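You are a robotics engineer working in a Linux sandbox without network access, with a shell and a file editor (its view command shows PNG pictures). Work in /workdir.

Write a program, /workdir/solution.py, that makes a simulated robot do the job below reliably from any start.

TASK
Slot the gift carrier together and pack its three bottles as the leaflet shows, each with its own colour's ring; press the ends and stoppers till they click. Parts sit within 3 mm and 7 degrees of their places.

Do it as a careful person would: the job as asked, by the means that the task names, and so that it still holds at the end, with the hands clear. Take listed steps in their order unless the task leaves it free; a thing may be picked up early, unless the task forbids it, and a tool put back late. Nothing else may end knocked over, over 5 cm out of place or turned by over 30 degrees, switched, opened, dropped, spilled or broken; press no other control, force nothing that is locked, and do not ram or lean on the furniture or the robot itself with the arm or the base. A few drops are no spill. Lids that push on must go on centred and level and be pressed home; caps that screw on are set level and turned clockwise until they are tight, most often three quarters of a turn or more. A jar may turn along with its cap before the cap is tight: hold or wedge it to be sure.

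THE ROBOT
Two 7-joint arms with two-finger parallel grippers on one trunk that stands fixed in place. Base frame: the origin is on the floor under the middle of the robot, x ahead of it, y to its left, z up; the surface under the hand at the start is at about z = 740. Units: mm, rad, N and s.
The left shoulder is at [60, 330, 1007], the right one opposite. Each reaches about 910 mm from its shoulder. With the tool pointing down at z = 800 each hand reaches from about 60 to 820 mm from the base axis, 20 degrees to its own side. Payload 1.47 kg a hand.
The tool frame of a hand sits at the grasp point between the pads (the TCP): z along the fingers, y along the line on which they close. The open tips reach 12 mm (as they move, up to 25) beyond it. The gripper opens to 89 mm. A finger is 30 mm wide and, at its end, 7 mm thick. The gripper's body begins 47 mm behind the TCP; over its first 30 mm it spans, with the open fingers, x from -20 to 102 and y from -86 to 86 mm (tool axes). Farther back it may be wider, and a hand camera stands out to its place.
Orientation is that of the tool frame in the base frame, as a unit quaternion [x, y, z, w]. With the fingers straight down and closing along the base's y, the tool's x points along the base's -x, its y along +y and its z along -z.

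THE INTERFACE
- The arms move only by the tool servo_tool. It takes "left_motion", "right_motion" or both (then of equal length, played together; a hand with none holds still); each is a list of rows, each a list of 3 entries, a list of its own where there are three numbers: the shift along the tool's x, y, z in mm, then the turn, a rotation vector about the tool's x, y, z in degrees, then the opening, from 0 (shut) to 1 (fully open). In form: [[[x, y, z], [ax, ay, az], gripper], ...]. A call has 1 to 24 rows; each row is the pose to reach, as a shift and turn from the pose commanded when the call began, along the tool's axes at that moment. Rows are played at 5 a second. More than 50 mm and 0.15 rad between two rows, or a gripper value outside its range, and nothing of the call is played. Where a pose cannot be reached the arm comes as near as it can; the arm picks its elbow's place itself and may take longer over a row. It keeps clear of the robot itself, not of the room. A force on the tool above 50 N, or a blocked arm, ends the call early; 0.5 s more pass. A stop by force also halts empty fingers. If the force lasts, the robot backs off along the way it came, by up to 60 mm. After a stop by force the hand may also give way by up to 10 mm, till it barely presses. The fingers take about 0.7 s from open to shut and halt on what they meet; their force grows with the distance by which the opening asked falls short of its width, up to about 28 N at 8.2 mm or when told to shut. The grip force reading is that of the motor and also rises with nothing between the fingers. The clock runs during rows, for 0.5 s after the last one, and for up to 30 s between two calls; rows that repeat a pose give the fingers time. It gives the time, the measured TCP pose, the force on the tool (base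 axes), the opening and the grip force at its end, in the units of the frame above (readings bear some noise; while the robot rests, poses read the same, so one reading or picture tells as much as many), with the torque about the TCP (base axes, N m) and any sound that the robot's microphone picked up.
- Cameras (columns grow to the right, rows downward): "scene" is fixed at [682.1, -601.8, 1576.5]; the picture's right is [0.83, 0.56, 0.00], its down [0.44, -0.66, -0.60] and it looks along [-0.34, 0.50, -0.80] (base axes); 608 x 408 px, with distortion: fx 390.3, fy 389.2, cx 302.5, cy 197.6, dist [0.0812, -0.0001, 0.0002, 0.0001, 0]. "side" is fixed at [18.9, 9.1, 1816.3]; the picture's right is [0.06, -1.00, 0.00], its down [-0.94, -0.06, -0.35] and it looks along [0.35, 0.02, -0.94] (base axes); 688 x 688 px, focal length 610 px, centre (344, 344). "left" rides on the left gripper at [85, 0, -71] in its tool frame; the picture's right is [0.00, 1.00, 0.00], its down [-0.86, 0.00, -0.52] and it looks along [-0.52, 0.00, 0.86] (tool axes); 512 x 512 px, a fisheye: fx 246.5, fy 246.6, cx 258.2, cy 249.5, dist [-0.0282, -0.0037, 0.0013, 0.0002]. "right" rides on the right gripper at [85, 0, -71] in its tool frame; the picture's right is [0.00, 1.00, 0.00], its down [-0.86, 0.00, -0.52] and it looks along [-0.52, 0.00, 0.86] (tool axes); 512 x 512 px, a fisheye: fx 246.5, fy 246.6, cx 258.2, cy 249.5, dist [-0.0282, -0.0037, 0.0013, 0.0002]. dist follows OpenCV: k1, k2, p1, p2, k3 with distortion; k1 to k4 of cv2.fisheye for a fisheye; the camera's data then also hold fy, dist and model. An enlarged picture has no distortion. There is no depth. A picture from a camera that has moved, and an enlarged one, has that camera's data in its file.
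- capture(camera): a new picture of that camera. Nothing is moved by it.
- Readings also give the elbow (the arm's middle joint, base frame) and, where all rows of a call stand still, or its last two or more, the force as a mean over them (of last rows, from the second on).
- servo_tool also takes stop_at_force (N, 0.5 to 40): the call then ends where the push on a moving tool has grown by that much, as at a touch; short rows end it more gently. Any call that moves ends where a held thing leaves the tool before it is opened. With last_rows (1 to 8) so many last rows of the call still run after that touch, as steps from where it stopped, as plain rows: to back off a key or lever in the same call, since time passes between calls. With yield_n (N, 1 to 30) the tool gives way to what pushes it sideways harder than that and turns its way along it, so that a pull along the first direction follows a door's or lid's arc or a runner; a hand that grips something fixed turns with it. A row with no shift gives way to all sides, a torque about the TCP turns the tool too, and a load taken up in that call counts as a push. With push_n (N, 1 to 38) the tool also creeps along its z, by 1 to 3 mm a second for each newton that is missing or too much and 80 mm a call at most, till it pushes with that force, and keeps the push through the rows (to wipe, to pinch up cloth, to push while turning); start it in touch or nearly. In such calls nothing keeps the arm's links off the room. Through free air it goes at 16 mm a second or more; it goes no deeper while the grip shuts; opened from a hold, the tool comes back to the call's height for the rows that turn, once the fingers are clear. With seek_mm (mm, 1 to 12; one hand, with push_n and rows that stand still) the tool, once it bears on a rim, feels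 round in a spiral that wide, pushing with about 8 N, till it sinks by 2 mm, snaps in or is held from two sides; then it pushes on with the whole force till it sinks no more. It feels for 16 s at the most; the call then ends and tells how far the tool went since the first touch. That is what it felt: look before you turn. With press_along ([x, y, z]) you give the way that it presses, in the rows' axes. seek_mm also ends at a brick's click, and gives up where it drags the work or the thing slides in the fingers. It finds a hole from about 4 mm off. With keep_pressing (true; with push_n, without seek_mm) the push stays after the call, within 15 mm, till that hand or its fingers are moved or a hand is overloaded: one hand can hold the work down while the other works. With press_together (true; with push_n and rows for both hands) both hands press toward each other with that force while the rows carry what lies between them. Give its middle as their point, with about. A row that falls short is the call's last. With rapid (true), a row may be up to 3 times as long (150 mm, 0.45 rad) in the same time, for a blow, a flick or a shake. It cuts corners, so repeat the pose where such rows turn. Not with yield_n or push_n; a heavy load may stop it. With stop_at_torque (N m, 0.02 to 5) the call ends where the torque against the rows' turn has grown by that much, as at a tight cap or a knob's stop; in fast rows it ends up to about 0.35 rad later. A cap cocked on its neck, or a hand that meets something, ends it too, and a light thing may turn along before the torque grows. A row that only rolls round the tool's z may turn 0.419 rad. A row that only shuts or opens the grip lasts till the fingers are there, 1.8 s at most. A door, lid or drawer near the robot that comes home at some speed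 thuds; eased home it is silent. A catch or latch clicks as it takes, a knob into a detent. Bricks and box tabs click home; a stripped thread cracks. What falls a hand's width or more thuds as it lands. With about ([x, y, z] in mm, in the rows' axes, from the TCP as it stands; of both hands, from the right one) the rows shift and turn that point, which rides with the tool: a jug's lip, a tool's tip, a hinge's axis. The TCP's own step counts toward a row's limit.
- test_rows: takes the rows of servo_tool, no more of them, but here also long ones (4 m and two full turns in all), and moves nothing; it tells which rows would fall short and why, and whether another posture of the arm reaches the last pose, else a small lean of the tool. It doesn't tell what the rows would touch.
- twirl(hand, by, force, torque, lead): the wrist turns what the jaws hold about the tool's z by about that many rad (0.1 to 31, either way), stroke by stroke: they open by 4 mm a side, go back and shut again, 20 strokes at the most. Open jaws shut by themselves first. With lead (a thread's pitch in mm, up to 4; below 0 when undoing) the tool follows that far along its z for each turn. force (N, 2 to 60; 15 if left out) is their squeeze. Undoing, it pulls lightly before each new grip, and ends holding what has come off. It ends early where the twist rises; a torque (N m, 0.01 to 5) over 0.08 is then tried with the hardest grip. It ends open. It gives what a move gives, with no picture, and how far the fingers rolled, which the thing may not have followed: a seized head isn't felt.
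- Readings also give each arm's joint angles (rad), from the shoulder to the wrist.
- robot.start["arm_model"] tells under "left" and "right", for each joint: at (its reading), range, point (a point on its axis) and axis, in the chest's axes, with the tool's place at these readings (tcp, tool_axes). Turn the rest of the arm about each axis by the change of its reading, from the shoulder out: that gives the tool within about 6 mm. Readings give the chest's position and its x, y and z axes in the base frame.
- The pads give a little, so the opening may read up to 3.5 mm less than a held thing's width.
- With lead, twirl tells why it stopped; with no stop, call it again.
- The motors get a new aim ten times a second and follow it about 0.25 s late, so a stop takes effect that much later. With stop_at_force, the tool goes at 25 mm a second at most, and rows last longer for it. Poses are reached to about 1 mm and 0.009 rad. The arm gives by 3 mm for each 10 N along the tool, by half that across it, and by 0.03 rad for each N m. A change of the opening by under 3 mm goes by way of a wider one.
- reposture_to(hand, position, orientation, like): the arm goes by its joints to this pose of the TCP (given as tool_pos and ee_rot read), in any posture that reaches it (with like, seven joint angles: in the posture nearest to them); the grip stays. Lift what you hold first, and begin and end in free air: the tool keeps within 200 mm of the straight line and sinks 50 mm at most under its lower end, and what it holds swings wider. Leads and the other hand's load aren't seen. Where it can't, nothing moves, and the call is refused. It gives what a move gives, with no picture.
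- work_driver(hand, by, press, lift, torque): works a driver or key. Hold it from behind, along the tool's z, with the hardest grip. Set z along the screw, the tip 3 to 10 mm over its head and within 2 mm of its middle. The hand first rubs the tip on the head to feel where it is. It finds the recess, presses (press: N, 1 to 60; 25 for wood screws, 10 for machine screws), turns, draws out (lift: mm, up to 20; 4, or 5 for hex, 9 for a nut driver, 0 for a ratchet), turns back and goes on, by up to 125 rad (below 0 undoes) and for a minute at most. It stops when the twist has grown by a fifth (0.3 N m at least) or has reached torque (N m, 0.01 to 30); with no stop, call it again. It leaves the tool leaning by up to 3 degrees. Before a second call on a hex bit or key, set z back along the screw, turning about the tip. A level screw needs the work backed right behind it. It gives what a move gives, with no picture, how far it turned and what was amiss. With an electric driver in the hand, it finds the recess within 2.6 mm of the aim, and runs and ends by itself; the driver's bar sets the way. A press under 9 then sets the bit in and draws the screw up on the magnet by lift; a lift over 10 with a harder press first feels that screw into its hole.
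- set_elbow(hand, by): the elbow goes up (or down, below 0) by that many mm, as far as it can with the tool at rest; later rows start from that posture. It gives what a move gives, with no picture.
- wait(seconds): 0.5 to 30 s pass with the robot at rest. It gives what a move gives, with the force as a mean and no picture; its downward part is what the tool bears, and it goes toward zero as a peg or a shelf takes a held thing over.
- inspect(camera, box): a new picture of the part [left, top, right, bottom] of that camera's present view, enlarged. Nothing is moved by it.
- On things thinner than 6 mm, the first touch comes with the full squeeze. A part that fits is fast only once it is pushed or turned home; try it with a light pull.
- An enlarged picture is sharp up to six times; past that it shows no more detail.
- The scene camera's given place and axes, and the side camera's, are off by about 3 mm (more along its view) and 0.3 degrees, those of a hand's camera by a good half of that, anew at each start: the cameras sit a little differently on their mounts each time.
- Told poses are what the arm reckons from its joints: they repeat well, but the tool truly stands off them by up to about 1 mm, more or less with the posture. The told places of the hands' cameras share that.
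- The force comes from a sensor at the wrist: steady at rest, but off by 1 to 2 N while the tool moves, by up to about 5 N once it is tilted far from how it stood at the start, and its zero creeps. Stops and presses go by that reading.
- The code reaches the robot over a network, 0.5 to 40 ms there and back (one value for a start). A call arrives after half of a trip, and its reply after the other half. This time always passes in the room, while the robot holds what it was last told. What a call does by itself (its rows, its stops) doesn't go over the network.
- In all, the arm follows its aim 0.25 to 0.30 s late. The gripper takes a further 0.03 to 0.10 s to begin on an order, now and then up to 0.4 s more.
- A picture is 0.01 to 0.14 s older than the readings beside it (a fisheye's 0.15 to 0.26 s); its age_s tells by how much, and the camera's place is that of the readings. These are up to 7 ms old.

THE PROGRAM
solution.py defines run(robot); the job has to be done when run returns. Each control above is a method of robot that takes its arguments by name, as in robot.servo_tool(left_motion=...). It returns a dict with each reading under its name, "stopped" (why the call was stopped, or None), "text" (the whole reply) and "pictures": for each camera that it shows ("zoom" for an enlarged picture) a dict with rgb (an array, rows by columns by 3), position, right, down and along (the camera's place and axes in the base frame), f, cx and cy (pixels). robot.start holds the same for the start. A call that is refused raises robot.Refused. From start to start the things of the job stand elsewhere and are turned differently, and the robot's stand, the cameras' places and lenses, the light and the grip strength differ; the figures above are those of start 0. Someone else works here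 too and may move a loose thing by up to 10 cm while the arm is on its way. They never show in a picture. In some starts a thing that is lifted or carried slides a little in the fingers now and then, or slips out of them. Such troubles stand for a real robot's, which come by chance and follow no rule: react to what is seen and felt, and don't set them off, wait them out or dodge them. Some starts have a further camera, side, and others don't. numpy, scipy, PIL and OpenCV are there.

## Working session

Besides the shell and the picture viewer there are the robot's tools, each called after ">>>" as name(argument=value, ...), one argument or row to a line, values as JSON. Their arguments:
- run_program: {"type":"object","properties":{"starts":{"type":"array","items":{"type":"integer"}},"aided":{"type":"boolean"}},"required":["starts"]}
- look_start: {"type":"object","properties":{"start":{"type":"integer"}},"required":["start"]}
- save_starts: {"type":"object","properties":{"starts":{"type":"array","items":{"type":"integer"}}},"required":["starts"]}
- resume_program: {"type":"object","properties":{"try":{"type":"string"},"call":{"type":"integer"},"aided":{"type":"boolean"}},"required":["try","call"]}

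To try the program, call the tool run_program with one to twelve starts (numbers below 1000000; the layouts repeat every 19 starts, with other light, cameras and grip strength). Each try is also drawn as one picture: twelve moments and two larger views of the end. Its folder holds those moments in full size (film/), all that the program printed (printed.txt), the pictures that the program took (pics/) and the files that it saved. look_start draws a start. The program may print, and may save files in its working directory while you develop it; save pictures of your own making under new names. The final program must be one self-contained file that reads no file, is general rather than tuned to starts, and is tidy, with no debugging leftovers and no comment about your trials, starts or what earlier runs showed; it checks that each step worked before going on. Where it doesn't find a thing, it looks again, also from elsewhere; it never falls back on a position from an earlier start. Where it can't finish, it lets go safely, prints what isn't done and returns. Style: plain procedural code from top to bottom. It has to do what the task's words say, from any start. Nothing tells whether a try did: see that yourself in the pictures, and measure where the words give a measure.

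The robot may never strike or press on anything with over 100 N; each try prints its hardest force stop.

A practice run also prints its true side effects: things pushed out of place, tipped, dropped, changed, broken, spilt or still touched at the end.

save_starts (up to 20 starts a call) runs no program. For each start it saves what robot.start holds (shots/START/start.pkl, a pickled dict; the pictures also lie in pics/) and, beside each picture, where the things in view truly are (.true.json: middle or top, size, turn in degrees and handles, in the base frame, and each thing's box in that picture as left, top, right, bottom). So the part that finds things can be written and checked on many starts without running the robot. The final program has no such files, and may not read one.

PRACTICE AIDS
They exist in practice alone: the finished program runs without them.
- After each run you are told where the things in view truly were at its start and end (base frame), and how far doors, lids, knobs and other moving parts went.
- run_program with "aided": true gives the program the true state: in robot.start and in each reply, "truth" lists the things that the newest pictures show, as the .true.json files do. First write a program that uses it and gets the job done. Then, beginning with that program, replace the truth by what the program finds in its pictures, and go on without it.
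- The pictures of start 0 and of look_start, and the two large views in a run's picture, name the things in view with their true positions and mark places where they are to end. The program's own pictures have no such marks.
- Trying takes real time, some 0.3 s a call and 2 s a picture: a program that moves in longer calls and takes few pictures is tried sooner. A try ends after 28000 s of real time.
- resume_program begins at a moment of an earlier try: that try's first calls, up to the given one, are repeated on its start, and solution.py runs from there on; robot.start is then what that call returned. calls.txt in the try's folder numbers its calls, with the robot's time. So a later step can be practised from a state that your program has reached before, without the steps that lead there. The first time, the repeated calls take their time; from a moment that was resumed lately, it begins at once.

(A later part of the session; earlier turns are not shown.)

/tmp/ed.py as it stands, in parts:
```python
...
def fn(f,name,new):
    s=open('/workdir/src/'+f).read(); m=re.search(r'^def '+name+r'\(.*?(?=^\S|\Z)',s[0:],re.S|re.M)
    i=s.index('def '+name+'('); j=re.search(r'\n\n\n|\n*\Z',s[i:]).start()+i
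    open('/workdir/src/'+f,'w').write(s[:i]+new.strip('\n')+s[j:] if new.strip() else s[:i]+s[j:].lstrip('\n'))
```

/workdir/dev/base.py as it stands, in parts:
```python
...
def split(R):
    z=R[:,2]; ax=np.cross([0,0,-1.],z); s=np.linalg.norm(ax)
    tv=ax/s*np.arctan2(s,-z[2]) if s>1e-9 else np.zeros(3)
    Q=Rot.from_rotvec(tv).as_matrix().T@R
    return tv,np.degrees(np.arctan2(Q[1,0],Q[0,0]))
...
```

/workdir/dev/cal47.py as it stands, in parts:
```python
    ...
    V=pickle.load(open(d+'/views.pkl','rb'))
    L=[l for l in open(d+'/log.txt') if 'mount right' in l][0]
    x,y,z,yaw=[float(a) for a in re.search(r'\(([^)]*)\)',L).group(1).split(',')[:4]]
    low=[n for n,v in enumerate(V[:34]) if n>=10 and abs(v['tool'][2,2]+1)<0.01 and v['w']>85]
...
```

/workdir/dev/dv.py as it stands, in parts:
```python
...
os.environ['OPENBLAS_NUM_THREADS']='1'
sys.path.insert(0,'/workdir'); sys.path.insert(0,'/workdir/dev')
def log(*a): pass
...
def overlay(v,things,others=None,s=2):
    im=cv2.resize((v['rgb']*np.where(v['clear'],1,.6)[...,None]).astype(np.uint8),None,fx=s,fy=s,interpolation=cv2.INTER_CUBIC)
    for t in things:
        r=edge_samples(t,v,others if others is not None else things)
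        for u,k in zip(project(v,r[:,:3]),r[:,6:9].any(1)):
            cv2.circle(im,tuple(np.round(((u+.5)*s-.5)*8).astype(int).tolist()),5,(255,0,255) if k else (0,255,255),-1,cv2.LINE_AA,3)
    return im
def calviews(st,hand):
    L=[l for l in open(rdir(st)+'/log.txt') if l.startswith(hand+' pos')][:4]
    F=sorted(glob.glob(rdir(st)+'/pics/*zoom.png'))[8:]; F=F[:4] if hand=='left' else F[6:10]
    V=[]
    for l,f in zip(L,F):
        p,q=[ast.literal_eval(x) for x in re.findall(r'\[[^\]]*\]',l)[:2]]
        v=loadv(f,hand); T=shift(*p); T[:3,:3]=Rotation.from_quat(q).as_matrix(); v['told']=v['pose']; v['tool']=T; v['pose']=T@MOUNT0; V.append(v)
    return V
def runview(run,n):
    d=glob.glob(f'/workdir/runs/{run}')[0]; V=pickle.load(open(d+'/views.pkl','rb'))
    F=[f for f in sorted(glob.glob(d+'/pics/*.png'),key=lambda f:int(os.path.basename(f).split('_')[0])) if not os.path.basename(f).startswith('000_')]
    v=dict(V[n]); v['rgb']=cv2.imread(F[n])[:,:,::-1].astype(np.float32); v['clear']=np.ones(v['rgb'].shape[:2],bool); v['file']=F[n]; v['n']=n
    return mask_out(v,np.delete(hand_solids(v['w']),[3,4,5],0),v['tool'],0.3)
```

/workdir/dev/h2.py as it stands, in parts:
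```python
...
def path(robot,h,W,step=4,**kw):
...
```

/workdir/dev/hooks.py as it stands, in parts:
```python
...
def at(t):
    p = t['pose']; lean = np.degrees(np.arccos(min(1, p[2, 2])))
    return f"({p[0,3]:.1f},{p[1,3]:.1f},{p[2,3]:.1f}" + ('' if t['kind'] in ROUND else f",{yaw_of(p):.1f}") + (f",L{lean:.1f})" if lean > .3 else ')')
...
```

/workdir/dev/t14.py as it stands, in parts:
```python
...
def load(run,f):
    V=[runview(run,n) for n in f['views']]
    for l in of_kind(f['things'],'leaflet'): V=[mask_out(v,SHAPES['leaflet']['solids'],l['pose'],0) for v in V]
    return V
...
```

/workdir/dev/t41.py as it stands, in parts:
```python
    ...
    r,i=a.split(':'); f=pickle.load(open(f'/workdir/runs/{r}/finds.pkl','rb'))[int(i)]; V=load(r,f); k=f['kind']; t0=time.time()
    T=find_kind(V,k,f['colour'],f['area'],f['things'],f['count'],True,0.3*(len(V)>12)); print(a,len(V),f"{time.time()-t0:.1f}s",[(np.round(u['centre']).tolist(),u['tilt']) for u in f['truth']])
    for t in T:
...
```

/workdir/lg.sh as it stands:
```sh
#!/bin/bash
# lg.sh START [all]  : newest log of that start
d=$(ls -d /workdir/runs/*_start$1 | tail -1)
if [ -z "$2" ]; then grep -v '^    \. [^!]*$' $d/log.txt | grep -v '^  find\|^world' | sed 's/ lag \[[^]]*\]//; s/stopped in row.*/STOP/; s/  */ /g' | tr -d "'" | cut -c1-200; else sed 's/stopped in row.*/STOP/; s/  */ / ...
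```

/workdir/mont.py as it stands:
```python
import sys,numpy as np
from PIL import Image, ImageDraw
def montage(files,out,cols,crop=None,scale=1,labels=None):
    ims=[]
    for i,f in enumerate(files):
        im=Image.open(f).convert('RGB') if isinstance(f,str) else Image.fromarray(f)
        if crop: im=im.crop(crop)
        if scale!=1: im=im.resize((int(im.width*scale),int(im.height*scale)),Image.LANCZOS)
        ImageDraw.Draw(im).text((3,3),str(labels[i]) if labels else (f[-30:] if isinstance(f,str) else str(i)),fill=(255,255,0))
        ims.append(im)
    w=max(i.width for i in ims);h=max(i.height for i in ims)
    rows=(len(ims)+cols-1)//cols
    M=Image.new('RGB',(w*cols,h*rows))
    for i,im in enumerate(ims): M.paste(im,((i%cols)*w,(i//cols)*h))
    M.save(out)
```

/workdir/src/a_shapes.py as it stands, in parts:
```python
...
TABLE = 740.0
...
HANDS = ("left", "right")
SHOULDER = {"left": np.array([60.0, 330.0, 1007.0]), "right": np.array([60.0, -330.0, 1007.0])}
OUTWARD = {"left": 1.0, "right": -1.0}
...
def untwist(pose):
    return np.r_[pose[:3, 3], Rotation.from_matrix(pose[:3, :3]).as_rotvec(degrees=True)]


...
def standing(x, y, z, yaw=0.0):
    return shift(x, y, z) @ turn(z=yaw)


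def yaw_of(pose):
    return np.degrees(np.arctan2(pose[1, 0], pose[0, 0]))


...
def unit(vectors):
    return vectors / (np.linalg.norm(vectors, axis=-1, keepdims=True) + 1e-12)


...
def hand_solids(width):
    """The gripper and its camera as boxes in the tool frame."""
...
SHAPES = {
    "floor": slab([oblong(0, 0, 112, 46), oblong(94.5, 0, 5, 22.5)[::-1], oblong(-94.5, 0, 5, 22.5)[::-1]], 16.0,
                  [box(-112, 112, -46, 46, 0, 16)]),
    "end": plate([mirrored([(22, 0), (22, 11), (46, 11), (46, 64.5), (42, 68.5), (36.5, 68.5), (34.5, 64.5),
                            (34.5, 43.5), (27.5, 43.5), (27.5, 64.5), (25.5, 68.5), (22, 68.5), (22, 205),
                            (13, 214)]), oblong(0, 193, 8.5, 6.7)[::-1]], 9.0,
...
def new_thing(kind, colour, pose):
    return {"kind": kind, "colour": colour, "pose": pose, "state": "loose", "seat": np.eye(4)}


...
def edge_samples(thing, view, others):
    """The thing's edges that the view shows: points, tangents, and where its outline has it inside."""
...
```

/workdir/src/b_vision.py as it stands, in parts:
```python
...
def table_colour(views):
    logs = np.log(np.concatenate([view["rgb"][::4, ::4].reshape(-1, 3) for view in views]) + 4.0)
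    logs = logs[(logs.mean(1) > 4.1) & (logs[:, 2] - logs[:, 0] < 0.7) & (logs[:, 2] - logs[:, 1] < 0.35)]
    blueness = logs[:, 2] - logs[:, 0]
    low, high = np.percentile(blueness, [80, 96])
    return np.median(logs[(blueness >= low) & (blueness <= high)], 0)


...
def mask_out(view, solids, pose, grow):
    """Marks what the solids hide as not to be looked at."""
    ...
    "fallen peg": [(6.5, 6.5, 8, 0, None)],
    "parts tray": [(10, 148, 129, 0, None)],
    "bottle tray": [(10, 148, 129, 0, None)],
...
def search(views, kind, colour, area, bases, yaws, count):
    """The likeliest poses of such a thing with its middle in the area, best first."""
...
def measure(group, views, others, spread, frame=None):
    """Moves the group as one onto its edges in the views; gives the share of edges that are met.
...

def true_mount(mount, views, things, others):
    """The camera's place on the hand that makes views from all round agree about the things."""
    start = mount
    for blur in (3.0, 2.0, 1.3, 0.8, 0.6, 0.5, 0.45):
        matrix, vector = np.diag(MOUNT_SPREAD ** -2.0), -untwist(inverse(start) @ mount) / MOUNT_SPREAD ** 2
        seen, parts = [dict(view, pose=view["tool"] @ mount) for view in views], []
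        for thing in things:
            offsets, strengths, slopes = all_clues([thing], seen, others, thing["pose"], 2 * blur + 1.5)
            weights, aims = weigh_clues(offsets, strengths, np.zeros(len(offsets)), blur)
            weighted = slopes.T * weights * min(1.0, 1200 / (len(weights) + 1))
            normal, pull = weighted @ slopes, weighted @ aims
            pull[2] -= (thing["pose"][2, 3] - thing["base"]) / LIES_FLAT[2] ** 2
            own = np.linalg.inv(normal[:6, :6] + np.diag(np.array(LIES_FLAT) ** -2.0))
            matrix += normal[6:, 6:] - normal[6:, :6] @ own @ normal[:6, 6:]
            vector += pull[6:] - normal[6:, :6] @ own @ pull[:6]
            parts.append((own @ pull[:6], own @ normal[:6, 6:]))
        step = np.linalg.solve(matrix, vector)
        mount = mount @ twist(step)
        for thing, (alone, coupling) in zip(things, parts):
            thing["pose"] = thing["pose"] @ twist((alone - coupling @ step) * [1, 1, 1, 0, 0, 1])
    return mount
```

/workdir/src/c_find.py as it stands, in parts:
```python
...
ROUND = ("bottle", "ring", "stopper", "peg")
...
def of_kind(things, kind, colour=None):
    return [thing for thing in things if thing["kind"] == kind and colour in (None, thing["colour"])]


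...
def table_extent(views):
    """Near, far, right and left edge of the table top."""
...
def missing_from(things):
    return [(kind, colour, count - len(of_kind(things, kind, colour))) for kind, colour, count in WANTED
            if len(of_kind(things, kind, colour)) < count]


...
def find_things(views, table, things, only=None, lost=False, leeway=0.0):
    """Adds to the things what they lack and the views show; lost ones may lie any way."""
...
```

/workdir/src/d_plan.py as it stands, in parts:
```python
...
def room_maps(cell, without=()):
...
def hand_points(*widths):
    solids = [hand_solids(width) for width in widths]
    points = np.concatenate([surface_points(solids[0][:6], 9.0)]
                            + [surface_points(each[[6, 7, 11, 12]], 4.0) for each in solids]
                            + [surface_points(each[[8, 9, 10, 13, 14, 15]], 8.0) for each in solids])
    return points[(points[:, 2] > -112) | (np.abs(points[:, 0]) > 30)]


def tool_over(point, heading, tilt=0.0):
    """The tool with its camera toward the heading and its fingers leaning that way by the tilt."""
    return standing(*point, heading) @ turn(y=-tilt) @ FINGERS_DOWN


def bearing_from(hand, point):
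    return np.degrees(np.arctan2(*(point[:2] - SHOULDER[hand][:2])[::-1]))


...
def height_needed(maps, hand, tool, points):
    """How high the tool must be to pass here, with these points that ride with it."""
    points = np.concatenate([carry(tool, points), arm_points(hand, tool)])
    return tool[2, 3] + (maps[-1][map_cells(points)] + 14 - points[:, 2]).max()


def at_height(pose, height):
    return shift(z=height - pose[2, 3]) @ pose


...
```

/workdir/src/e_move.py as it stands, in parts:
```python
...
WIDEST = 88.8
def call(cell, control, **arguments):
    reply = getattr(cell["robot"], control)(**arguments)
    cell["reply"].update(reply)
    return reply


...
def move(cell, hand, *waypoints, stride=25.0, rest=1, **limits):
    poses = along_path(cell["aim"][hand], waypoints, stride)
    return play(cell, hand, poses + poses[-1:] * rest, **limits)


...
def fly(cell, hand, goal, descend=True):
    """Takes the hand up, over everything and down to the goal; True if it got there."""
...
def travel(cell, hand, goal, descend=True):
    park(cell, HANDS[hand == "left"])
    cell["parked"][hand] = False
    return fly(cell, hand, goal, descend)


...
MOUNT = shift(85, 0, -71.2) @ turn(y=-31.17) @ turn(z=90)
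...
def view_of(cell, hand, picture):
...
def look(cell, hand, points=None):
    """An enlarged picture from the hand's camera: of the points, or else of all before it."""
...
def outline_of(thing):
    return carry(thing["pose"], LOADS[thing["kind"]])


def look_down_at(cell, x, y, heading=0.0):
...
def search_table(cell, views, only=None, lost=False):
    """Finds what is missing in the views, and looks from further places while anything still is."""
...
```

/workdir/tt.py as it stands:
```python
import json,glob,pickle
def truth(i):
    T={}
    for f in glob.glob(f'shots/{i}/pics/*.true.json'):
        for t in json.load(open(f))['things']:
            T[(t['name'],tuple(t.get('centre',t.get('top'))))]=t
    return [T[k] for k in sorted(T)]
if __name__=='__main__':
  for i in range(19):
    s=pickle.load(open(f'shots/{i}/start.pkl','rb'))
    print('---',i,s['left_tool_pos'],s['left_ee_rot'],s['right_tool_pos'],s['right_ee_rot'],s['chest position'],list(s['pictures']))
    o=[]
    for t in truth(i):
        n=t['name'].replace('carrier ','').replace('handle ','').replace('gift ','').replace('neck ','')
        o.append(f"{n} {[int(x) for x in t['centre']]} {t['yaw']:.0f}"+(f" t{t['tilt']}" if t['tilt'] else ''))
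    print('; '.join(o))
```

```bash
cd /workdir && cat > dev/cal48.py <<'EOF'
import sys; sys.path.insert(0,'/workdir/dev')
from dv import *
import inspect as I
src=open('/workdir/src/b_vision.py').read(); body=src[src.index('def true_mount'):]
def variant(blurs):
    g=dict(globals()); exec(body.replace('(3.0, 2.0, 1.3, 0.8, 0.6, 0.5, 0.45)',repr(blurs)),g); return g['true_mount']
for run in sys.argv[1:]:
    d=glob.glob(f'/workdir/runs/{run}')[0]
    V=pickle.load(open(d+'/views.pkl','rb'))
    L=[l for l in open(d+'/log.txt') if 'mount right' in l][0]
    x,y,z,yaw=[float(a) for a in re.search(r'\(([^)]*)\)',L).group(1).split(',')[:4]]
    low=[n for n,v in enumerate(V[:34]) if n>=10 and abs(v['tool'][2,2]+1)<0.01 and v['w']>85]
    others=[t for t in [v for v in V if 'things' in v][0]['things'] if t['kind']!='floor']
    floor=new_thing('floor','dark',standing(x,y,740,yaw))
    for hand in ('right',):
        N=[n for n in low if V[n]['hand']==hand][:6]
        views=[runview(run,n) for n in N]
        views=[mask_out(dict(v,pose=v['tool']@MOUNT,clear=np.ones(v['rgb'].shape[:2],bool)),np.delete(hand_solids(v['w']),[3,4,5],0),v['tool'],2.5) for v in views]
        for v in views:
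            s=dict(floor); m=measure([s],[v],others,(4,4,0.5,0.1,0.1,1.5)); print(round(m,2),s['pose'][:3,3],round(yaw_of(s['pose']),2), v['tool'][:3,3])
        for blurs in ((3.0, 2.0, 1.3, 0.8, 0.6, 0.5, 0.45),(6.,4.5,3.0, 2.0, 1.3, 0.8, 0.6, 0.5, 0.45),(6.,6.,4.5,4.5,3.,3.0,2., 2.0, 1.3, 0.8, 0.6, 0.5, 0.45)):
            seen=dict(floor,base=TABLE)
            measure([seen],views,others,(4,4,0.5,0.1,0.1,1.5))
            mount=variant(blurs)(MOUNT,views,[seen],others)
            after=[measure([dict(seen)],[dict(v,pose=v['tool']@mount)],others,[0.3]*3+[0.05]*3) for v in views]
            print(np.array(after),untwist(inverse(MOUNT)@mount),seen['pose'][:3,3])
        ims=[cv2.resize(overlay(dict(v,pose=v['tool']@mount),[seen],others),(600,600),interpolation=cv2.INTER_AREA) for v in views]
        cv2.imwrite('v/a.png',np.vstack([np.hstack(ims[:3]),np.hstack(ims[3:])])[:,:,::-1])
EOF
python3 dev/cal48.py 046_start196 046_start204; ./lg.sh 204 | grep "see v" | head -12 | cut -c1-150
```

```text
0.9 [596.45 -96.38 739.88] 89.79 [ 594.2  -94.8 1059.7]
0.91 [596.17 -96.06 740.23] 89.78 [594.3 -95.5 831.8]
0.86 [593.18 -92.78 739.6 ] 90.21 [ 593.7  -93.  1060.4]
0.9 [594.43 -96.18 740.34] 89.9 [594.2 -95.6 832.2]
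1.03 [594.56 -92.83 740.14] 90.02 [ 594.   -94.3 1060.3]
1.01 [595.37 -94.37 740.81] 89.99 [593.3 -95.3 831.7]
[0.89 0.89 0.5  0.9  1.02 1.01] [ 0.05 -0.29 -0.26  0.23 -0.04 -0.06] [595.13 -95.31 739.99]
[0.89 0.89 0.5  0.9  1.02 1.01] [ 0.05 -0.29 -0.26  0.23 -0.04 -0.06] [595.13 -95.31 739.99]
[0.89 0.89 0.5  0.9  1.02 1.01] [ 0.05 -0.29 -0.26  0.23 -0.04 -0.06] [595.13 -95.31 739.99]
0.99 [531.36  42.91 739.9 ] 6.19 [ 531.5   41.4 1059.7]
1.02 [531.29  44.16 739.43] 6.19 [532.1  41.4 831.5]
0.99 [537.15  36.26 738.02] 5.87 [ 532.3   40.8 1059.3]
1.0 [534.    41.5  739.44] 6.17 [531.3  40.9 831.9]
0.91 [529.52  43.27 740.75] 6.59 [ 530.6   42.6 1060.4]
0.94 [531.31  40.36 739.85] 6.3 [531.3  41.1 843.2]
[0.96 1.   0.19 0.98 0.85 0.9 ] [-1.61  3.56  0.02  0.64 -0.02  0.05] [531.85  42.13 739.92]
[0.62 0.95 0.34 0.94 0.87 0.89] [-0.95  3.98  0.31  0.84 -0.21 -0.1 ] [532.44  42.04 739.91]
[0.62 0.94 0.35 0.94 0.86 0.89] [-0.96  3.94  0.24  0.84 -0.21 -0.11] [532.54  42.02 739.91]
 see v22 end 1 met 0.99 share 0.97 (607.7,369.0,745.4,2.3) [ 0.3 -0.6 -0.2 -0. 0. -0.4] err [ 0.6 -1.1 -0.6]
 see v23 end 1 met 0.98 share 0.97 (607.3,369.0,745.3,2.4) [-0.4 -0. -0.1 -0. 0. 0.1] err [ 0.3 -1. -0.7]
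 see v25 floor 1 met 0.96 share 0.93 (533.1,40.3,740.2,5.9) [ 0.2 -1.1 0.2 -0. 0. -0.2] err [ 0.1 -0.7 0.2]
 see v26 floor 1 met 0.93 share 0.98 (533.1,40.6,739.7,5.9) [ 0. 0.3 -0.4 -0. 0. -0. ] err [ 0.1 -0.4 -0.3]
 see v27 end 1 met 0.96 share 0.97 (610.1,321.3,745.5,2.3) [ 0.2 -0.7 -0.2 -0. 0. -0.4] err [-0. -0.9 -0.5]
 see v28 end 1 met 0.98 share 0.97 (609.8,321.2,745.4,2.4) [-0.2 -0.1 -0.1 -0. 0. 0.1] err [-0.2 -0.9 -0.6]
 see v30 floor 2 met 0.92 share 0.90 (533.6,40.9,739.9,5.9) [ 0.5 0.3 0. 0. 0. -0. ] err [-0.4 -0.1 -0.1]
 see v31 floor 2 met 0.91 share 0.87 (533.6,40.4,739.5,5.7) [-0. -0.4 -0.5 -0. -0. -0.1] err [-0.4 -0.6 -0.5]
 see v32 side 1 met 1.04 share 0.99 (458.9,261.1,745.7,92.7) [-1.4 0.2 -0.3 0. 0. 0. ] err [ 0. -0.9 -0.3]
 see v33 side 1 met 1.02 share 0.99 (459.0,261.4,745.7,92.7) [ 0.2 -0.1 -0. -0. 0. -0. ] err [ 0.1 -0.6 -0.3]
 see v35 floor 3 met 0.92 share 0.99 (532.8,40.7,739.8,5.8) [-0.8 0.4 0. 0. 0. 0.1] err [-1.2 -0.3 -0.2]
 see v36 floor 3 met 0.96 share 0.97 (533.1,40.8,739.8,5.9) [ 0.4 0.1 -0.1 -0. 0. 0.1] err [-0.9 -0.2 -0.2]
```

View /workdir/v/a.png

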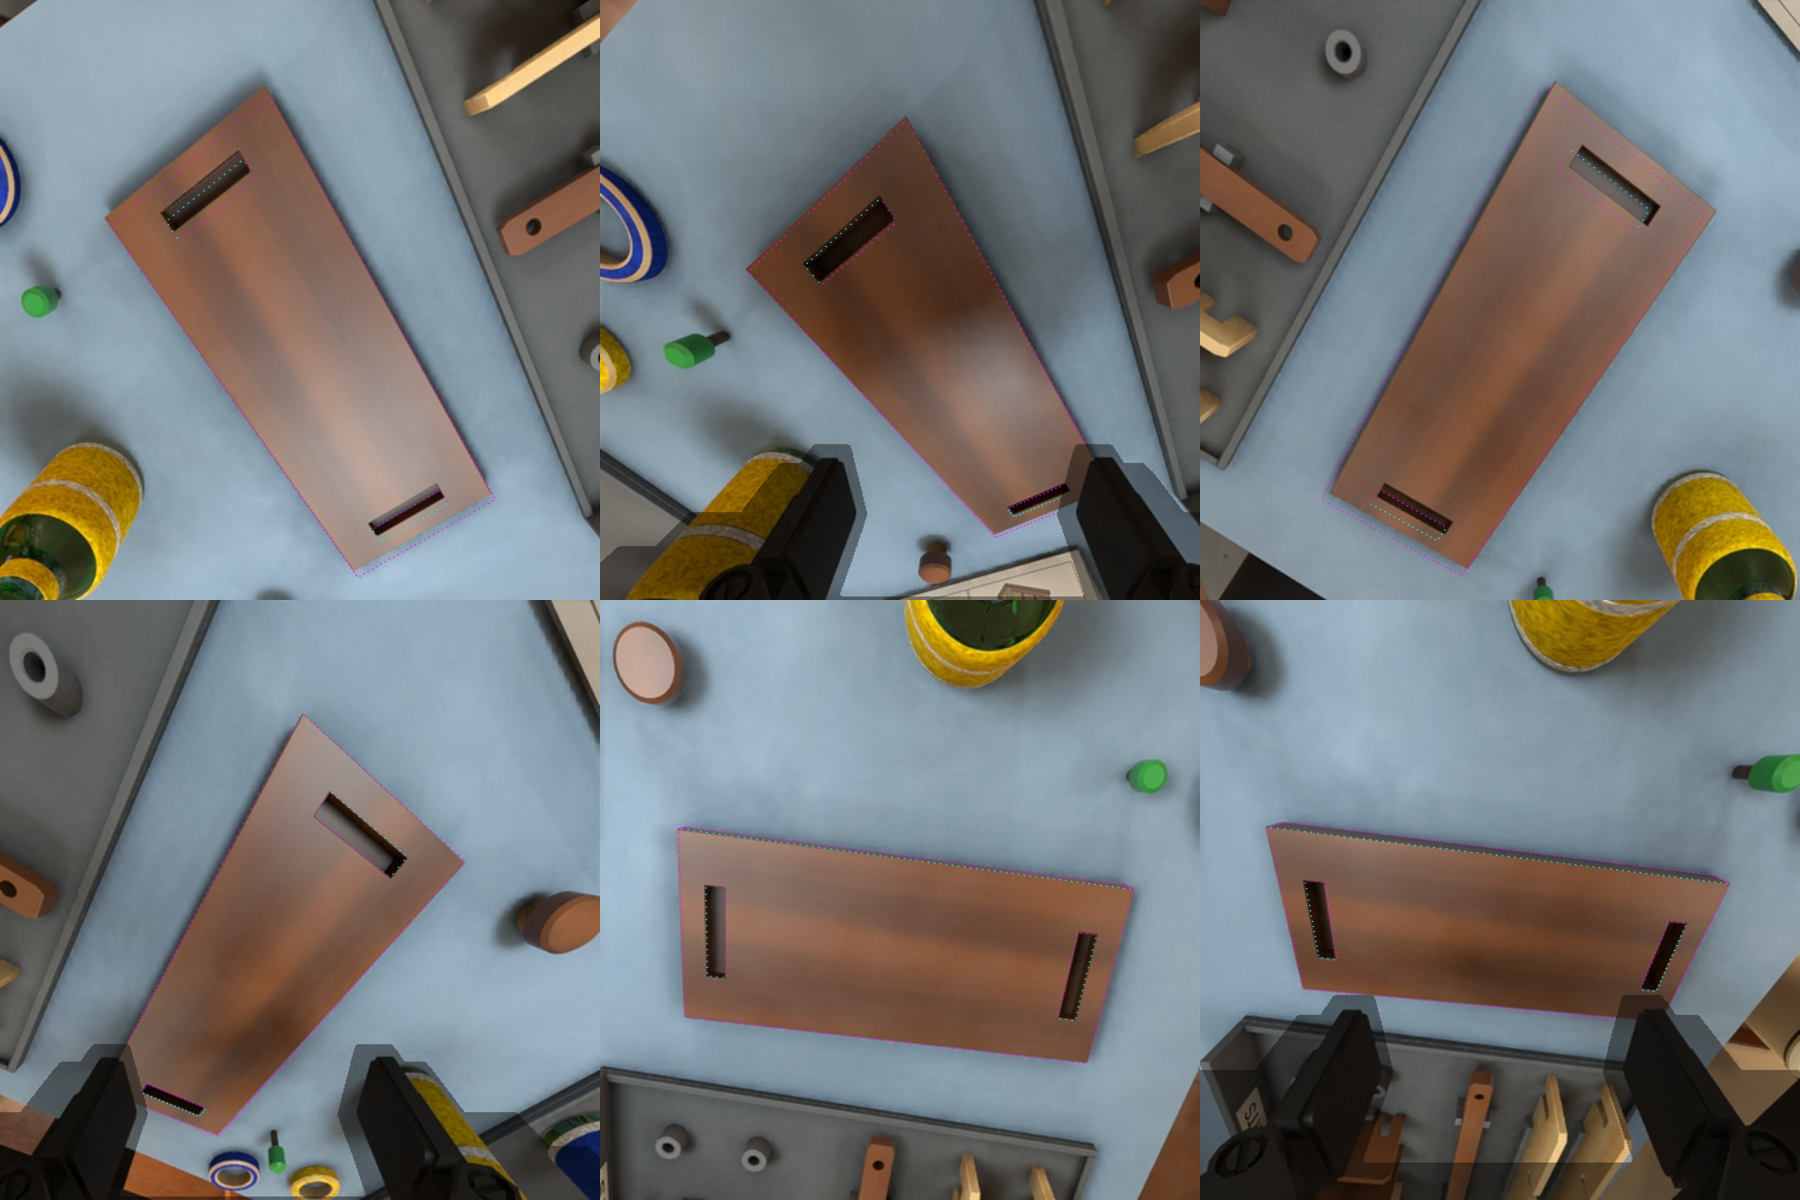

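```bash
cd /workdir && python3 - <<'EOF'
import sys; sys.path.insert(0,'dev')
from ed import *
fn('e_move.py','true_camera','''def views_round(cell, hand, floor):
    """Pictures of the floor from high and low, with the hand turned three ways."""
    offset = (floor["pose"][:3, 3] - SHOULDER[hand]) * [1, 1, 0]
    spot = SHOULDER[hand] + unit(offset) * min(np.linalg.norm(offset), 600)
    maps, views, cell["opening"][hand] = room_maps(cell), [], WIDEST
    for roll in (115, 0, -115):
        high = tool_over((*spot[:2], 1060), bearing_from(hand, spot) + roll)
        low = at_height(high, max(830, height_needed(maps, hand, high, hand_points(WIDEST))))
        if travel(cell, hand, high) and move(cell, hand, high):
            views.append(look(cell, hand, outline_of(floor)))
            if low[2, 3] < 1010 and move(cell, hand, low, stride=40.0, rest=2):
                views.append(look(cell, hand, outline_of(floor)))
    return views


def true_camera(cell, hand, floor, views):
    """Finds how the camera really sits on the hand, from the pictures of the floor that agree with each other.

    False if too few of them do, as when the floor has been moved meanwhile.
    """
    others = [thing for thing in cell["things"] if thing is not floor]
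    agreeing = taken = views_round(cell, hand, floor)
    for _ in range(2 * (len(taken) > 2)):
        seen = dict(floor, base=TABLE)
        measure([seen], agreeing, others, (4, 4, 0.5, 0.1, 0.1, 1.5))
        mount = true_mount(MOUNT, agreeing, [seen], others)
        fits = [measure([dict(seen)], [dict(view, pose=view["tool"] @ mount)], others, [0.3] * 3 + [0.05] * 3)
                for view in taken]
        agreeing = [view for view, fit in zip(taken, fits) if fit > 0.65 * max(fits) > 0.35]
        log('  mount', hand, untwist(inverse(MOUNT) @ mount), at(seen), np.array(fits))  #dev
        if len(agreeing) < max(3, len(taken) - 2):
            return False
    if len(taken) > 2:
        cell["mount"][hand] = mount
        cell["trued"].append(hand)
    views += agreeing
    return True
''')
fn('e_move.py','survey','''def overview(cell, wide):
    """Looks at the table from eight places and finds afresh what is on it; gives the views."""
    near, _, right, left = cell["table"]
    views, columns = [], np.linspace(left - 290, right + 210, 4)
    cell["things"], cell["unseen"] = [], 1000.0
    for column, depth in ((0, 120), (0, 380), (1, 380), (1, 120), (3, 120), (3, 380), (2, 380), (2, 120)):
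        views += look_down_at(cell, near + depth, columns[column])
    for hand in HANDS:
        own = [view for view in views + wide if view["hand"] == hand]
        cell["tint"][hand] = table_colour(own)
        for view in own:
            view["table"] = cell["tint"][hand]
    find_things(views, cell["table"], cell["things"])
    return views


def survey(cell):
    """Learns where the table and the things are, and how the cameras sit."""
    wide = []
    for hand in HANDS:
        move(cell, hand, at_height(cell["aim"][hand], max(cell["aim"][hand][2, 3], 1060)))
    for hand in HANDS:
        fly(cell, hand, tool_over((400, OUTWARD[hand] * 215, 1105), 0, 31))
        wide.append(view_of(cell, hand, call(cell, "capture", camera=hand)["pictures"][hand]))
        cell["lens"][hand] = wide[-1]
        wide[-1]["table"] = cell["tint"][hand] = table_colour(wide[-1:])
    cell["table"] = table_extent(wide)
    log('table', cell["table"], cell["tint"])  #dev
    for _ in range(3):
        views = overview(cell, wide)
        if missing_from(cell["things"]) and not search_table(cell, views, "floor"):
            break
        tall = [lack for lack in missing_from(cell["things"]) if lack[0] in ("end", "bottle")]
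        floor, cell["unseen"] = of_kind(cell["things"], "floor")[0], 965.0 if tall else 800.0
        if all(hand in cell["trued"] or true_camera(cell, hand, floor, views) for hand in HANDS[::-1]):
            break
    cell["things"], cell["unseen"] = of_kind(cell["things"], "leaflet"), 965.0
    search_table(cell, views)
    cell["unseen"] = TABLE
    log('world', [(t["kind"], at(t)) for t in cell["things"] if t["kind"] not in ROUND])  #dev
''')
EOF
sed -n '/^def views_round/,/^def new_cell/p' src/e_move.py | head -130 | tail -75; grep -n "survey(" src/*.py; cat dev/ed.py; grep -n "def log\|def keepview\|def shot\|def devheld" -A9 dev/*.py src/*.py | grep -v "^dev/dv\|^dev/cal" | head -70; cat mk.sh
```

```text
    agreeing = taken = views_round(cell, hand, floor)
    for _ in range(2 * (len(taken) > 2)):
        seen = dict(floor, base=TABLE)
        measure([seen], agreeing, others, (4, 4, 0.5, 0.1, 0.1, 1.5))
        mount = true_mount(MOUNT, agreeing, [seen], others)
        fits = [measure([dict(seen)], [dict(view, pose=view["tool"] @ mount)], others, [0.3] * 3 + [0.05] * 3)
                for view in taken]
        agreeing = [view for view, fit in zip(taken, fits) if fit > 0.65 * max(fits) > 0.35]
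        log('  mount', hand, untwist(inverse(MOUNT) @ mount), at(seen), np.array(fits))  #dev
        if len(agreeing) < max(3, len(taken) - 2):
            return False
    if len(taken) > 2:
        cell["mount"][hand] = mount
        cell["trued"].append(hand)
    views += agreeing
    return True


def search_table(cell, views, only=None, lost=False):
    """Finds what is missing in the views, and looks from further places while anything still is."""
    near, _, right, left = cell["table"]
    for depth, heading, columns, leeway in ((None, 0, 0, 0), (280, 0, 4, 0), (130, 35, 5, 0), (420, -35, 5, 0.3)):
        for y in np.linspace(left - 270, right + 190, columns):
            views += look_down_at(cell, near + depth, y, heading)
        views[:] = [dict(view, pose=view["tool"] @ cell["mount"][view["hand"]]) for view in views]
        if views:
            find_things(views, cell["table"], cell["things"], only, lost or columns > 0, leeway)
        if not [lack for lack in missing_from(cell["things"]) if only in (None, lack[0])]:
            return True
    return False


def overview(cell, wide):
    """Looks at the table from eight places and finds afresh what is on it; gives the views."""
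    near, _, right, left = cell["table"]
    views, columns = [], np.linspace(left - 290, right + 210, 4)
    cell["things"], cell["unseen"] = [], 1000.0
    for column, depth in ((0, 120), (0, 380), (1, 380), (1, 120), (3, 120), (3, 380), (2, 380), (2, 120)):
        views += look_down_at(cell, near + depth, columns[column])
    for hand in HANDS:
        own = [view for view in views + wide if view["hand"] == hand]
        cell["tint"][hand] = table_colour(own)
        for view in own:
            view["table"] = cell["tint"][hand]
    find_things(views, cell["table"], cell["things"])
    return views


def survey(cell):
    """Learns where the table and the things are, and how the cameras sit."""
    wide = []
    for hand in HANDS:
        move(cell, hand, at_height(cell["aim"][hand], max(cell["aim"][hand][2, 3], 1060)))
    for hand in HANDS:
        fly(cell, hand, tool_over((400, OUTWARD[hand] * 215, 1105), 0, 31))
        wide.append(view_of(cell, hand, call(cell, "capture", camera=hand)["pictures"][hand]))
        cell["lens"][hand] = wide[-1]
        wide[-1]["table"] = cell["tint"][hand] = table_colour(wide[-1:])
    cell["table"] = table_extent(wide)
    log('table', cell["table"], cell["tint"])  #dev
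    for _ in range(3):
        views = overview(cell, wide)
        if missing_from(cell["things"]) and not search_table(cell, views, "floor"):
            break
        tall = [lack for lack in missing_from(cell["things"]) if lack[0] in ("end", "bottle")]
        floor, cell["unseen"] = of_kind(cell["things"], "floor")[0], 965.0 if tall else 800.0
        if all(hand in cell["trued"] or true_camera(cell, hand, floor, views) for hand in HANDS[::-1]):
            break
    cell["things"], cell["unseen"] = of_kind(cell["things"], "leaflet"), 965.0
    search_table(cell, views)
    cell["unseen"] = TABLE
    log('world', [(t["kind"], at(t)) for t in cell["things"] if t["kind"] not in ROUND])  #dev


def new_cell(robot):
src/e_move.py:246:def survey(cell):
src/g_job.py:284:        survey(cell)
import re
def sub(f,a,b,n=1):
    s=open('/workdir/src/'+f).read(); assert s.count(a)>=1,(f,a); assert n!=1 or s.count(a)==1,(f,a,s.count(a)); open('/workdir/src/'+f,'w').write(s.replace(a,b))
def fn(f,name,new):
    s=open('/workdir/src/'+f).read(); m=re.search(r'^def '+name+r'\(.*?(?=^\S|\Z)',s[0:],re.S|re.M)
    i=s.index('def '+name+'('); j=re.search(r'\n\n\n|\n*\Z',s[i:]).start()+i
    open('/workdir/src/'+f,'w').write(s[:i]+new.strip('\n')+s[j:] if new.strip() else s[:i]+s[j:].lstrip('\n'))
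--
dev/e1.py:2:def log(*a): print(*a,file=LOG,flush=True)
dev/e1.py-3-def run(robot):
dev/e1.py-4-    init(robot); t=time.time(); h='left'
dev/e1.py-5-    f=np.array(things(robot,'floor')[0]['centre'])
dev/e1.py-6-    log(ST['left_elbow'],ST['left_joint angles'])
dev/e1.py-7-    r=upd(robot.set_elbow(hand=h,by=100)); log(st(h),ST['left_elbow'])
dev/e1.py-8-    go(robot,h,[440,70,1090],down(-30)); log(st(h),ST['left_elbow'])
dev/e1.py-9-    r=upd(robot.set_elbow(hand=h,by=100)); log(st(h),ST['left_elbow'])
dev/e1.py-10-    q=np.array([440,70,960.])
dev/e1.py-11-    go(robot,h,q,down(-30))
--
dev/e2.py:2:def log(*a): print(*a,file=LOG,flush=True)
dev/e2.py-3-def s2(h): return f"{h} p {ST[h+'_tool_pos']} q {ST[h+'_ee_rot']} F {ST[h+'_force']} T {ST[h+'_torque']} w {ST[h+'_grip_width']} gf {ST[h+'_grip_force']} "+str([l for l in ST['text'].split('\n') if not l.startswith(('left_','right_','chest','left joints','right joints'))])
dev/e2.py-4-def tr(robot,name):
dev/e2.py-5-    r=robot.capture(camera='scene'); log([(t['name'],t['centre'],t['yaw'],t['tilt']) for t in r['truth'] if name in t['name']])
dev/e2.py-6-def run(robot):
dev/e2.py-7-    init(robot); h='left'
dev/e2.py-8-    f=things(robot,'floor')[0]; c=np.array(f['centre']); a=np.array([np.cos(np.radians(f['yaw'])),np.sin(np.radians(f['yaw'])),0])
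dev/e2.py-9-    go(robot,'right',[400,-330,1080],down(0))
dev/e2.py-10-    E=things(robot,'carrier end')
dev/e2.py-11-    for e,s in zip(E,(1,-1)):
--
dev/h2.py:2:def log(*a): print(*a,file=LOG,flush=True)
dev/h2.py-3-print=lambda *a,**k: __import__('builtins').print(*[str(x)[:150] for x in a],file=LOG,flush=True)
dev/h2.py-4-def s2(h): return f"{h} p {ST[h+'_tool_pos']} q {ST[h+'_ee_rot']} F {ST[h+'_force']} T {ST[h+'_torque']} w {ST[h+'_grip_width']} gf {ST[h+'_grip_force']} "+str([l[:60] for l in ST['text'].split('\n') if not l.startswith(('left_','right_','chest','left joints','right joints','clock'))])
dev/h2.py-5-def tr(robot,name,cam='scene'):
dev/h2.py-6-    r=robot.capture(camera=cam); T=[t for t in r['truth'] if name in t['name']]; log([(t['name'],t['centre'],t['yaw'],t['tilt']) for t in T]); return T
dev/h2.py-7-def up(robot,h,z,g=None):
dev/h2.py-8-    q=CMD[h][0]; return go(robot,h,[q[0],q[1],z],CMD[h][1],g=g,hold=0)
dev/h2.py-9-def dirv(y): return np.array([np.cos(np.radians(y)),np.sin(np.radians(y)),0])
dev/h2.py-10-Z=np.array([0,0,1.])
dev/h2.py-11-def at(p,z): return np.array([p[0],p[1],z],float)
--
dev/hooks.py:4:def log(*a): print(*a, file=LOG, flush=True)
dev/hooks.py-5-def at(t):
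dev/hooks.py-6-    p = t['pose']; lean = np.degrees(np.arccos(min(1, p[2, 2])))
dev/hooks.py-7-    return f"({p[0,3]:.1f},{p[1,3]:.1f},{p[2,3]:.1f}" + ('' if t['kind'] in ROUND else f",{yaw_of(p):.1f}") + (f",L{lean:.1f})" if lean > .3 else ')')
dev/hooks.py:8:def logcall(cell, h, rows, limits, lag):
dev/hooks.py-9-    r = cell['reply']; x = [l[:110] for l in r['text'].split('\n') if l and not l.startswith(('left_', 'right_', 'chest', 'clock', 'left joints', 'right joints'))]
dev/hooks.py-10-    log(f"    . {r['clock']:.0f} {h[0]} n{len(rows)}", *[f'{k[-5:]}={v}' for k, v in limits.items()], np.array(r[h + '_tool_pos']), 'lag', lag.round(1), 'F', np.array(r[h + '_force']), 'w', r[h + '_grip_width'], 'g', r[h + '_grip_force'], *(['!'] + x if x else []))
dev/hooks.py:11:def keepview(v, w):
dev/hooks.py-12-    VIEWS.append(dict({k: v[k] for k in ('hand', 'tool', 'pose', 'focal', 'centre', 'dist', 'model', 'table')}, w=w)); v['n'] = len(VIEWS) - 1
dev/hooks.py-13-    pickle.dump(VIEWS, open('views.pkl', 'wb'))
dev/hooks.py:14:def shot(cell, v, tag=''):
dev/hooks.py-15-    VIEWS[v['n']]['things'] = [dict(t) for t in cell['things']]; VIEWS[v['n']]['tag'] = tag; VIEWS[v['n']]['table'] = v['table']
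dev/hooks.py-16-    pickle.dump(VIEWS, open('views.pkl', 'wb'))
dev/hooks.py-17-def told(cell, t):
dev/hooks.py-18-    L = [u for u in cell['reply'].get('truth', []) if u['name'].endswith(t['kind'])]
dev/hooks.py-19-    if not L: return ''
dev/hooks.py-20-    m = middle_of(t)[0]; u = min(L, key=lambda u: np.linalg.norm(m - u['centre']))
dev/hooks.py-21-    return 'err ' + str((m - u['centre']).round(1)) + (f" tilt {u['tilt']}" if u['tilt'] else '')
dev/hooks.py:22:def devheld(cell, hand):
dev/hooks.py-23-    t = cell['held'][hand]; look(cell, hand, outline_of(t)); e = told(cell, t)
dev/hooks.py-24-    if e and abs(float(e.split('[')[1].split(']')[0].split()[2])) > 2.5: log('LIFTED', t['kind'], e, cell['reply'][hand + '_grip_force'])
dev/hooks.py-25-def brief(p):
dev/hooks.py-26-    g = p['grip']; s = f"{p['hand']} tilt {np.degrees(np.arctan2(g[0,2], -g[2,2])):.0f} at {carry(g, (0,0,finger_reach(p['width']))).round(0)} turn {p['turn']} open {p['opening']} drop {p.get('drop')} cost {p['cost']:.1f}"
dev/hooks.py-27-    return s + (f" HELPER {brief(p['helper'])} shown {p['helper']['shown'][:3,3].round(0)}" if 'helper' in p else '')
dev/hooks.py-28-_find_kind = find_kind; _new_cell = new_cell; CELL = []; FINDS = []
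dev/hooks.py-29-def new_cell(robot):
dev/hooks.py-30-    CELL.append(_new_cell(robot)); return CELL[0]
dev/hooks.py-31-def find_kind(views, kind, colour, area, things, count, lost, leeway):
#!/bin/bash
# mk.sh [final | extra files]
cd /workdir
if [ "$1" = final ]; then cat src/*.py | grep -v '#dev$' > solution.py
else cat src/*.py dev/hooks.py "$@" > solution.py; fi
python3 -m py_compile solution.py && wc -l solution.py
```

```bash
cd /workdir && cat > dev/tray46.py <<'EOF'
import sys; sys.path.insert(0,'/workdir/dev')
from dv import *
def told(*a): return ''
for run in sys.argv[1:]:
    d=glob.glob(f'/workdir/runs/{run}')[0]
    V=pickle.load(open(d+'/views.pkl','rb'))
    down=[n for n,v in enumerate(V) if n>22 and abs(v['tool'][2,3]-1105)<6 and v['w']>85]
    done=0
    for n in down:
        if n+1 not in down or n-1 not in down or n-2 not in down or (n-3 in down): continue
        A=[u for u in V[:n+1] if 'things' in u]
        if not A: continue
        A=A[-1]['things']; views=[runview(run,n),runview(run,n+1)]
        for t in A:
            if 'tray' not in t['kind']: continue
            k=sum(len(edge_samples(t,v,A)) for v in views)
            if k<60: continue
            t0=time.time()
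            x,y,_=t['pose'][:3,3]; others=[a for a in A if a is not t]
            places=search(views,'parts tray','grey',[x-110,x+110,y-110,y+110],[TABLE],yaw_of(t['pose'])+np.arange(-12,13,2),3)
            trials=[dict(t,pose=p) for p in [t['pose']]+[p for _,p in places]]
            sc=[measure([tr],views,others,(4,4,0.5,0.1,0.1,1)) for tr in trials]
            print(run[-9:],n,t['kind'][:6],k,[f"{s:.2f}/{q:.2f}:{(tr['pose']-t['pose'])[:2,3].round().astype(int)}" for s,q,tr in zip(sc,[0]+[p[0] for p in places],trials)],f'{time.time()-t0:.1f}s',flush=True)
        done+=1
        if done>5: break
EOF
(python3 dev/tray46.py 046_start203 046_start201 046_start200 046_start195 046_start196 046_start197 046_start198 046_start199 046_start202 046_start204 > /tmp/c1.txt 2>&1 &) ; python3 dev/tray46.py $(ls runs | grep "^042_") ; sleep 10; cat /tmp/c1.txt; python3 - <<'EOF'
import sys; sys.path.insert(0,'/workdir/dev')
from dv import *
print(len(SHAPES['parts tray']['edges']))
EOF
```

```text
_start156 55 parts  292 ['0.86/0.00:[0 3]', '0.90/1.09:[-7  3]', '0.59/0.72:[ -7 -29]', '0.58/0.69:[-48   3]'] 0.3s
_start156 134 parts  240 ['0.77/0.00:[0 2]', '0.79/1.14:[0 2]', '0.61/0.74:[-49   2]', '0.56/0.66:[63 -3]'] 0.3s
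_start156 142 parts  246 ['0.77/0.00:[0 2]', '0.90/1.13:[-1 -3]', '0.64/0.72:[-49   3]', '0.50/0.66:[58  2]'] 0.3s
_start156 148 parts  247 ['0.93/0.00:[ 0 -2]', '0.93/1.12:[ 0 -2]', '0.61/0.71:[-49   4]', '0.57/0.66:[59  3]'] 0.3s
_start156 154 parts  247 ['0.98/0.00:[ 0 -2]', '0.98/1.11:[ 0 -2]', '0.63/0.71:[-50   3]', '0.39/0.65:[  1 -34]'] 0.3s
_start156 160 parts  246 ['0.96/0.00:[ 0 -1]', '0.84/1.12:[-4  4]', '0.66/0.71:[-50   4]', '0.55/0.65:[63  4]'] 0.3s
_start157 55 parts  296 ['0.78/0.00:[-1  3]', '0.85/1.08:[-2  3]', '0.53/0.65:[-49   4]', '0.37/0.44:[-108    4]'] 0.3s
_start157 64 parts  312 ['0.79/0.00:[ 0 -1]', '0.79/0.87:[ 0 -1]', '0.36/0.63:[  0 -41]', '0.38/0.62:[  0 -54]'] 0.3s
_start157 64 bottle 116 ['0.89/0.00:[-1  1]', '0.89/0.39:[-1  1]', '0.70/0.34:[32  1]', '0.58/0.30:[100   2]'] 0.2s
_start160 101 parts  244 ['0.64/0.00:[0 0]', '0.70/1.00:[0 1]', '0.25/0.52:[ -3 -59]', '0.47/0.43:[-95   6]'] 0.3s
_start160 101 bottle 219 ['0.93/0.00:[0 1]', '0.91/0.71:[0 1]', '0.81/0.40:[-51   1]', '0.60/0.35:[59  1]'] 0.3s
_start160 117 parts  256 ['0.78/0.00:[1 3]', '0.79/1.13:[-3  3]', '0.47/0.63:[-53   6]', '0.38/0.47:[-105    8]'] 0.2s
_start164 55 parts  261 ['0.88/0.00:[-1  3]', '0.88/1.15:[-1  3]', '0.51/0.66:[65 12]', '0.39/0.48:[-106  -10]'] 0.3s
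_start165 135 parts  165 ['0.95/0.00:[-2  0]', '0.96/0.94:[-2  0]', '0.71/0.63:[61  0]', '0.31/0.57:[ -2 -43]'] 0.2s
_start165 135 bottle 214 ['0.87/0.00:[ 1 -5]', '0.58/0.65:[ 3 -2]', '0.44/0.55:[36 -2]', '0.45/0.32:[-93  -2]'] 0.2s
_start169 118 parts  232 ['0.62/0.00:[-1  2]', '0.72/1.12:[-1 -3]', '0.55/0.72:[ -1 -42]', '0.50/0.71:[-49   1]'] 0.2s
_start169 118 bottle 88 ['0.92/0.00:[0 1]', '0.93/0.42:[0 1]', '0.75/0.37:[32  1]', '0.16/0.30:[ -5 103]'] 0.2s
_start203 36 parts  241 ['0.68/0.00:[11  4]', '0.74/0.97:[16  8]', '0.54/0.87:[47  7]', '0.59/0.76:[92  6]'] 0.3s
_start203 59 parts  269 ['0.44/0.00:[6 3]', '0.70/1.11:[20  1]', '0.42/0.62:[-48   3]', '0.33/0.57:[-90   2]'] 0.3s
_start203 90 bottle 229 ['0.75/0.00:[-1  0]', '0.77/0.99:[-2  0]', '0.45/0.67:[37  0]', '0.44/0.58:[57  0]'] 0.2s
_start203 110 bottle 237 ['0.77/0.00:[-1  0]', '0.81/1.13:[-1  0]', '0.54/0.74:[-48  -5]', '0.41/0.64:[-97  -5]'] 0.2s
_start203 139 parts  254 ['0.31/0.00:[-1  9]', '0.82/1.00:[26 11]', '0.46/0.62:[87 11]', '0.39/0.52:[-47  11]'] 0.2s
_start203 144 parts  252 ['0.31/0.00:[-3  9]', '0.70/1.01:[21 12]', '0.40/0.50:[-48  12]', '0.32/0.46:[-89  12]'] 0.3s
_start201 55 parts  234 ['0.73/0.00:[ 0 -1]', '0.70/0.80:[-5 -1]', '0.31/0.56:[ -3 -56]', '0.46/0.52:[-41   0]'] 0.2s
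_start201 55 bottle 102 ['0.95/0.00:[0 0]', '0.95/0.43:[ 0 -1]', '0.10/0.38:[ 5 18]', '0.08/0.37:[ 6 59]'] 0.2s
_start201 63 parts  205 ['0.68/0.00:[-1 -1]', '0.67/0.70:[-1 -1]', '0.28/0.54:[33  0]', '0.45/0.34:[108  -5]'] 0.3s
_start201 63 bottle 60 ['0.79/0.00:[0 0]', '0.77/0.22:[ 0 -1]', '0.13/0.20:[ 0 53]', '0.13/0.20:[-1 25]'] 0.2s
_start201 73 parts  240 ['0.77/0.00:[ 0 -1]', '0.76/0.80:[-5 -1]', '0.50/0.50:[59 -3]', '0.41/0.45:[-40   1]'] 0.3s
_start201 73 bottle 77 ['0.76/0.00:[ 0 -1]', '0.73/0.24:[ 0 -1]', '0.52/0.21:[35 -1]', '0.17/0.20:[ 0 19]'] 0.2s
_start201 83 parts  241 ['0.66/0.00:[-1  0]', '0.76/0.93:[-1 -1]', '0.35/0.55:[-42   1]', '0.44/0.53:[59 -3]'] 0.2s
_start201 83 bottle 66 ['0.55/0.00:[ 0 -5]', '0.56/0.26:[ 1 -5]', '0.44/0.23:[25 -5]', '0.42/0.23:[46  0]'] 0.2s
_start201 93 parts  243 ['0.72/0.00:[-1 -1]', '0.74/0.80:[-1  2]', '0.42/0.50:[58 -3]', '0.36/0.45:[-41   0]'] 0.3s
_start201 93 bottle 77 ['0.55/0.00:[ 0 -2]', '0.51/0.24:[ 2 -3]', '0.35/0.21:[32 -3]', '0.35/0.20:[50 -2]'] 0.2s
_start201 103 parts  237 ['0.78/0.00:[ 0 -1]', '0.75/0.95:[ 0 -1]', '0.47/0.55:[-40   0]', '0.45/0.53:[60 -3]'] 0.2s
_start201 103 bottle 66 ['0.61/0.00:[0 0]', '0.57/0.26:[ 9 -1]', '0.46/0.23:[34 -1]', '0.45/0.23:[49 -1]'] 0.2s
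_start200 75 bottle 281 ['0.68/0.00:[0 1]', '0.62/1.02:[4 2]', '0.42/0.61:[-41   2]', '0.36/0.56:[-82   2]'] 0.3s
_start200 107 bottle 225 ['0.60/0.00:[0 0]', '0.59/0.99:[0 0]', '0.55/0.64:[-42  -5]', '0.38/0.60:[64 -1]'] 0.2s
_start200 113 bottle 225 ['0.69/0.00:[6 0]', '0.68/0.98:[6 0]', '0.69/0.98:[6 0]', '0.54/0.64:[-41   1]'] 0.2s
_start200 119 bottle 225 ['0.64/0.00:[6 0]', '0.64/1.00:[6 0]', '0.64/0.99:[6 0]', '0.57/0.65:[-42  -4]'] 0.2s
_start200 131 parts  60 ['0.94/0.00:[ 0 -6]', '0.97/0.13:[-8 -7]', '0.98/0.12:[-62  -8]', '0.98/0.12:[12 -6]'] 0.2s
_start200 131 bottle 248 ['0.70/0.00:[2 2]', '0.73/1.10:[ 2 -3]', '0.72/1.06:[ 2 -3]', '0.59/0.76:[-46   2]'] 0.2s
_start200 137 parts  70 ['0.97/0.00:[ 0 -5]', '0.97/0.13:[-8 -5]', '0.97/0.13:[12 -5]', '0.94/0.13:[-63  -6]'] 0.2s
_start200 137 bottle 247 ['0.79/0.00:[ 2 -3]', '0.77/1.11:[ 2 -3]', '0.71/0.76:[-47  -2]', '0.52/0.61:[60 -3]'] 0.2s
_start197 124 parts  242 ['0.71/0.00:[1 0]', '0.71/1.04:[1 0]', '0.58/0.80:[30 -4]', '0.30/0.53:[ 7 70]'] 0.2s
376
```

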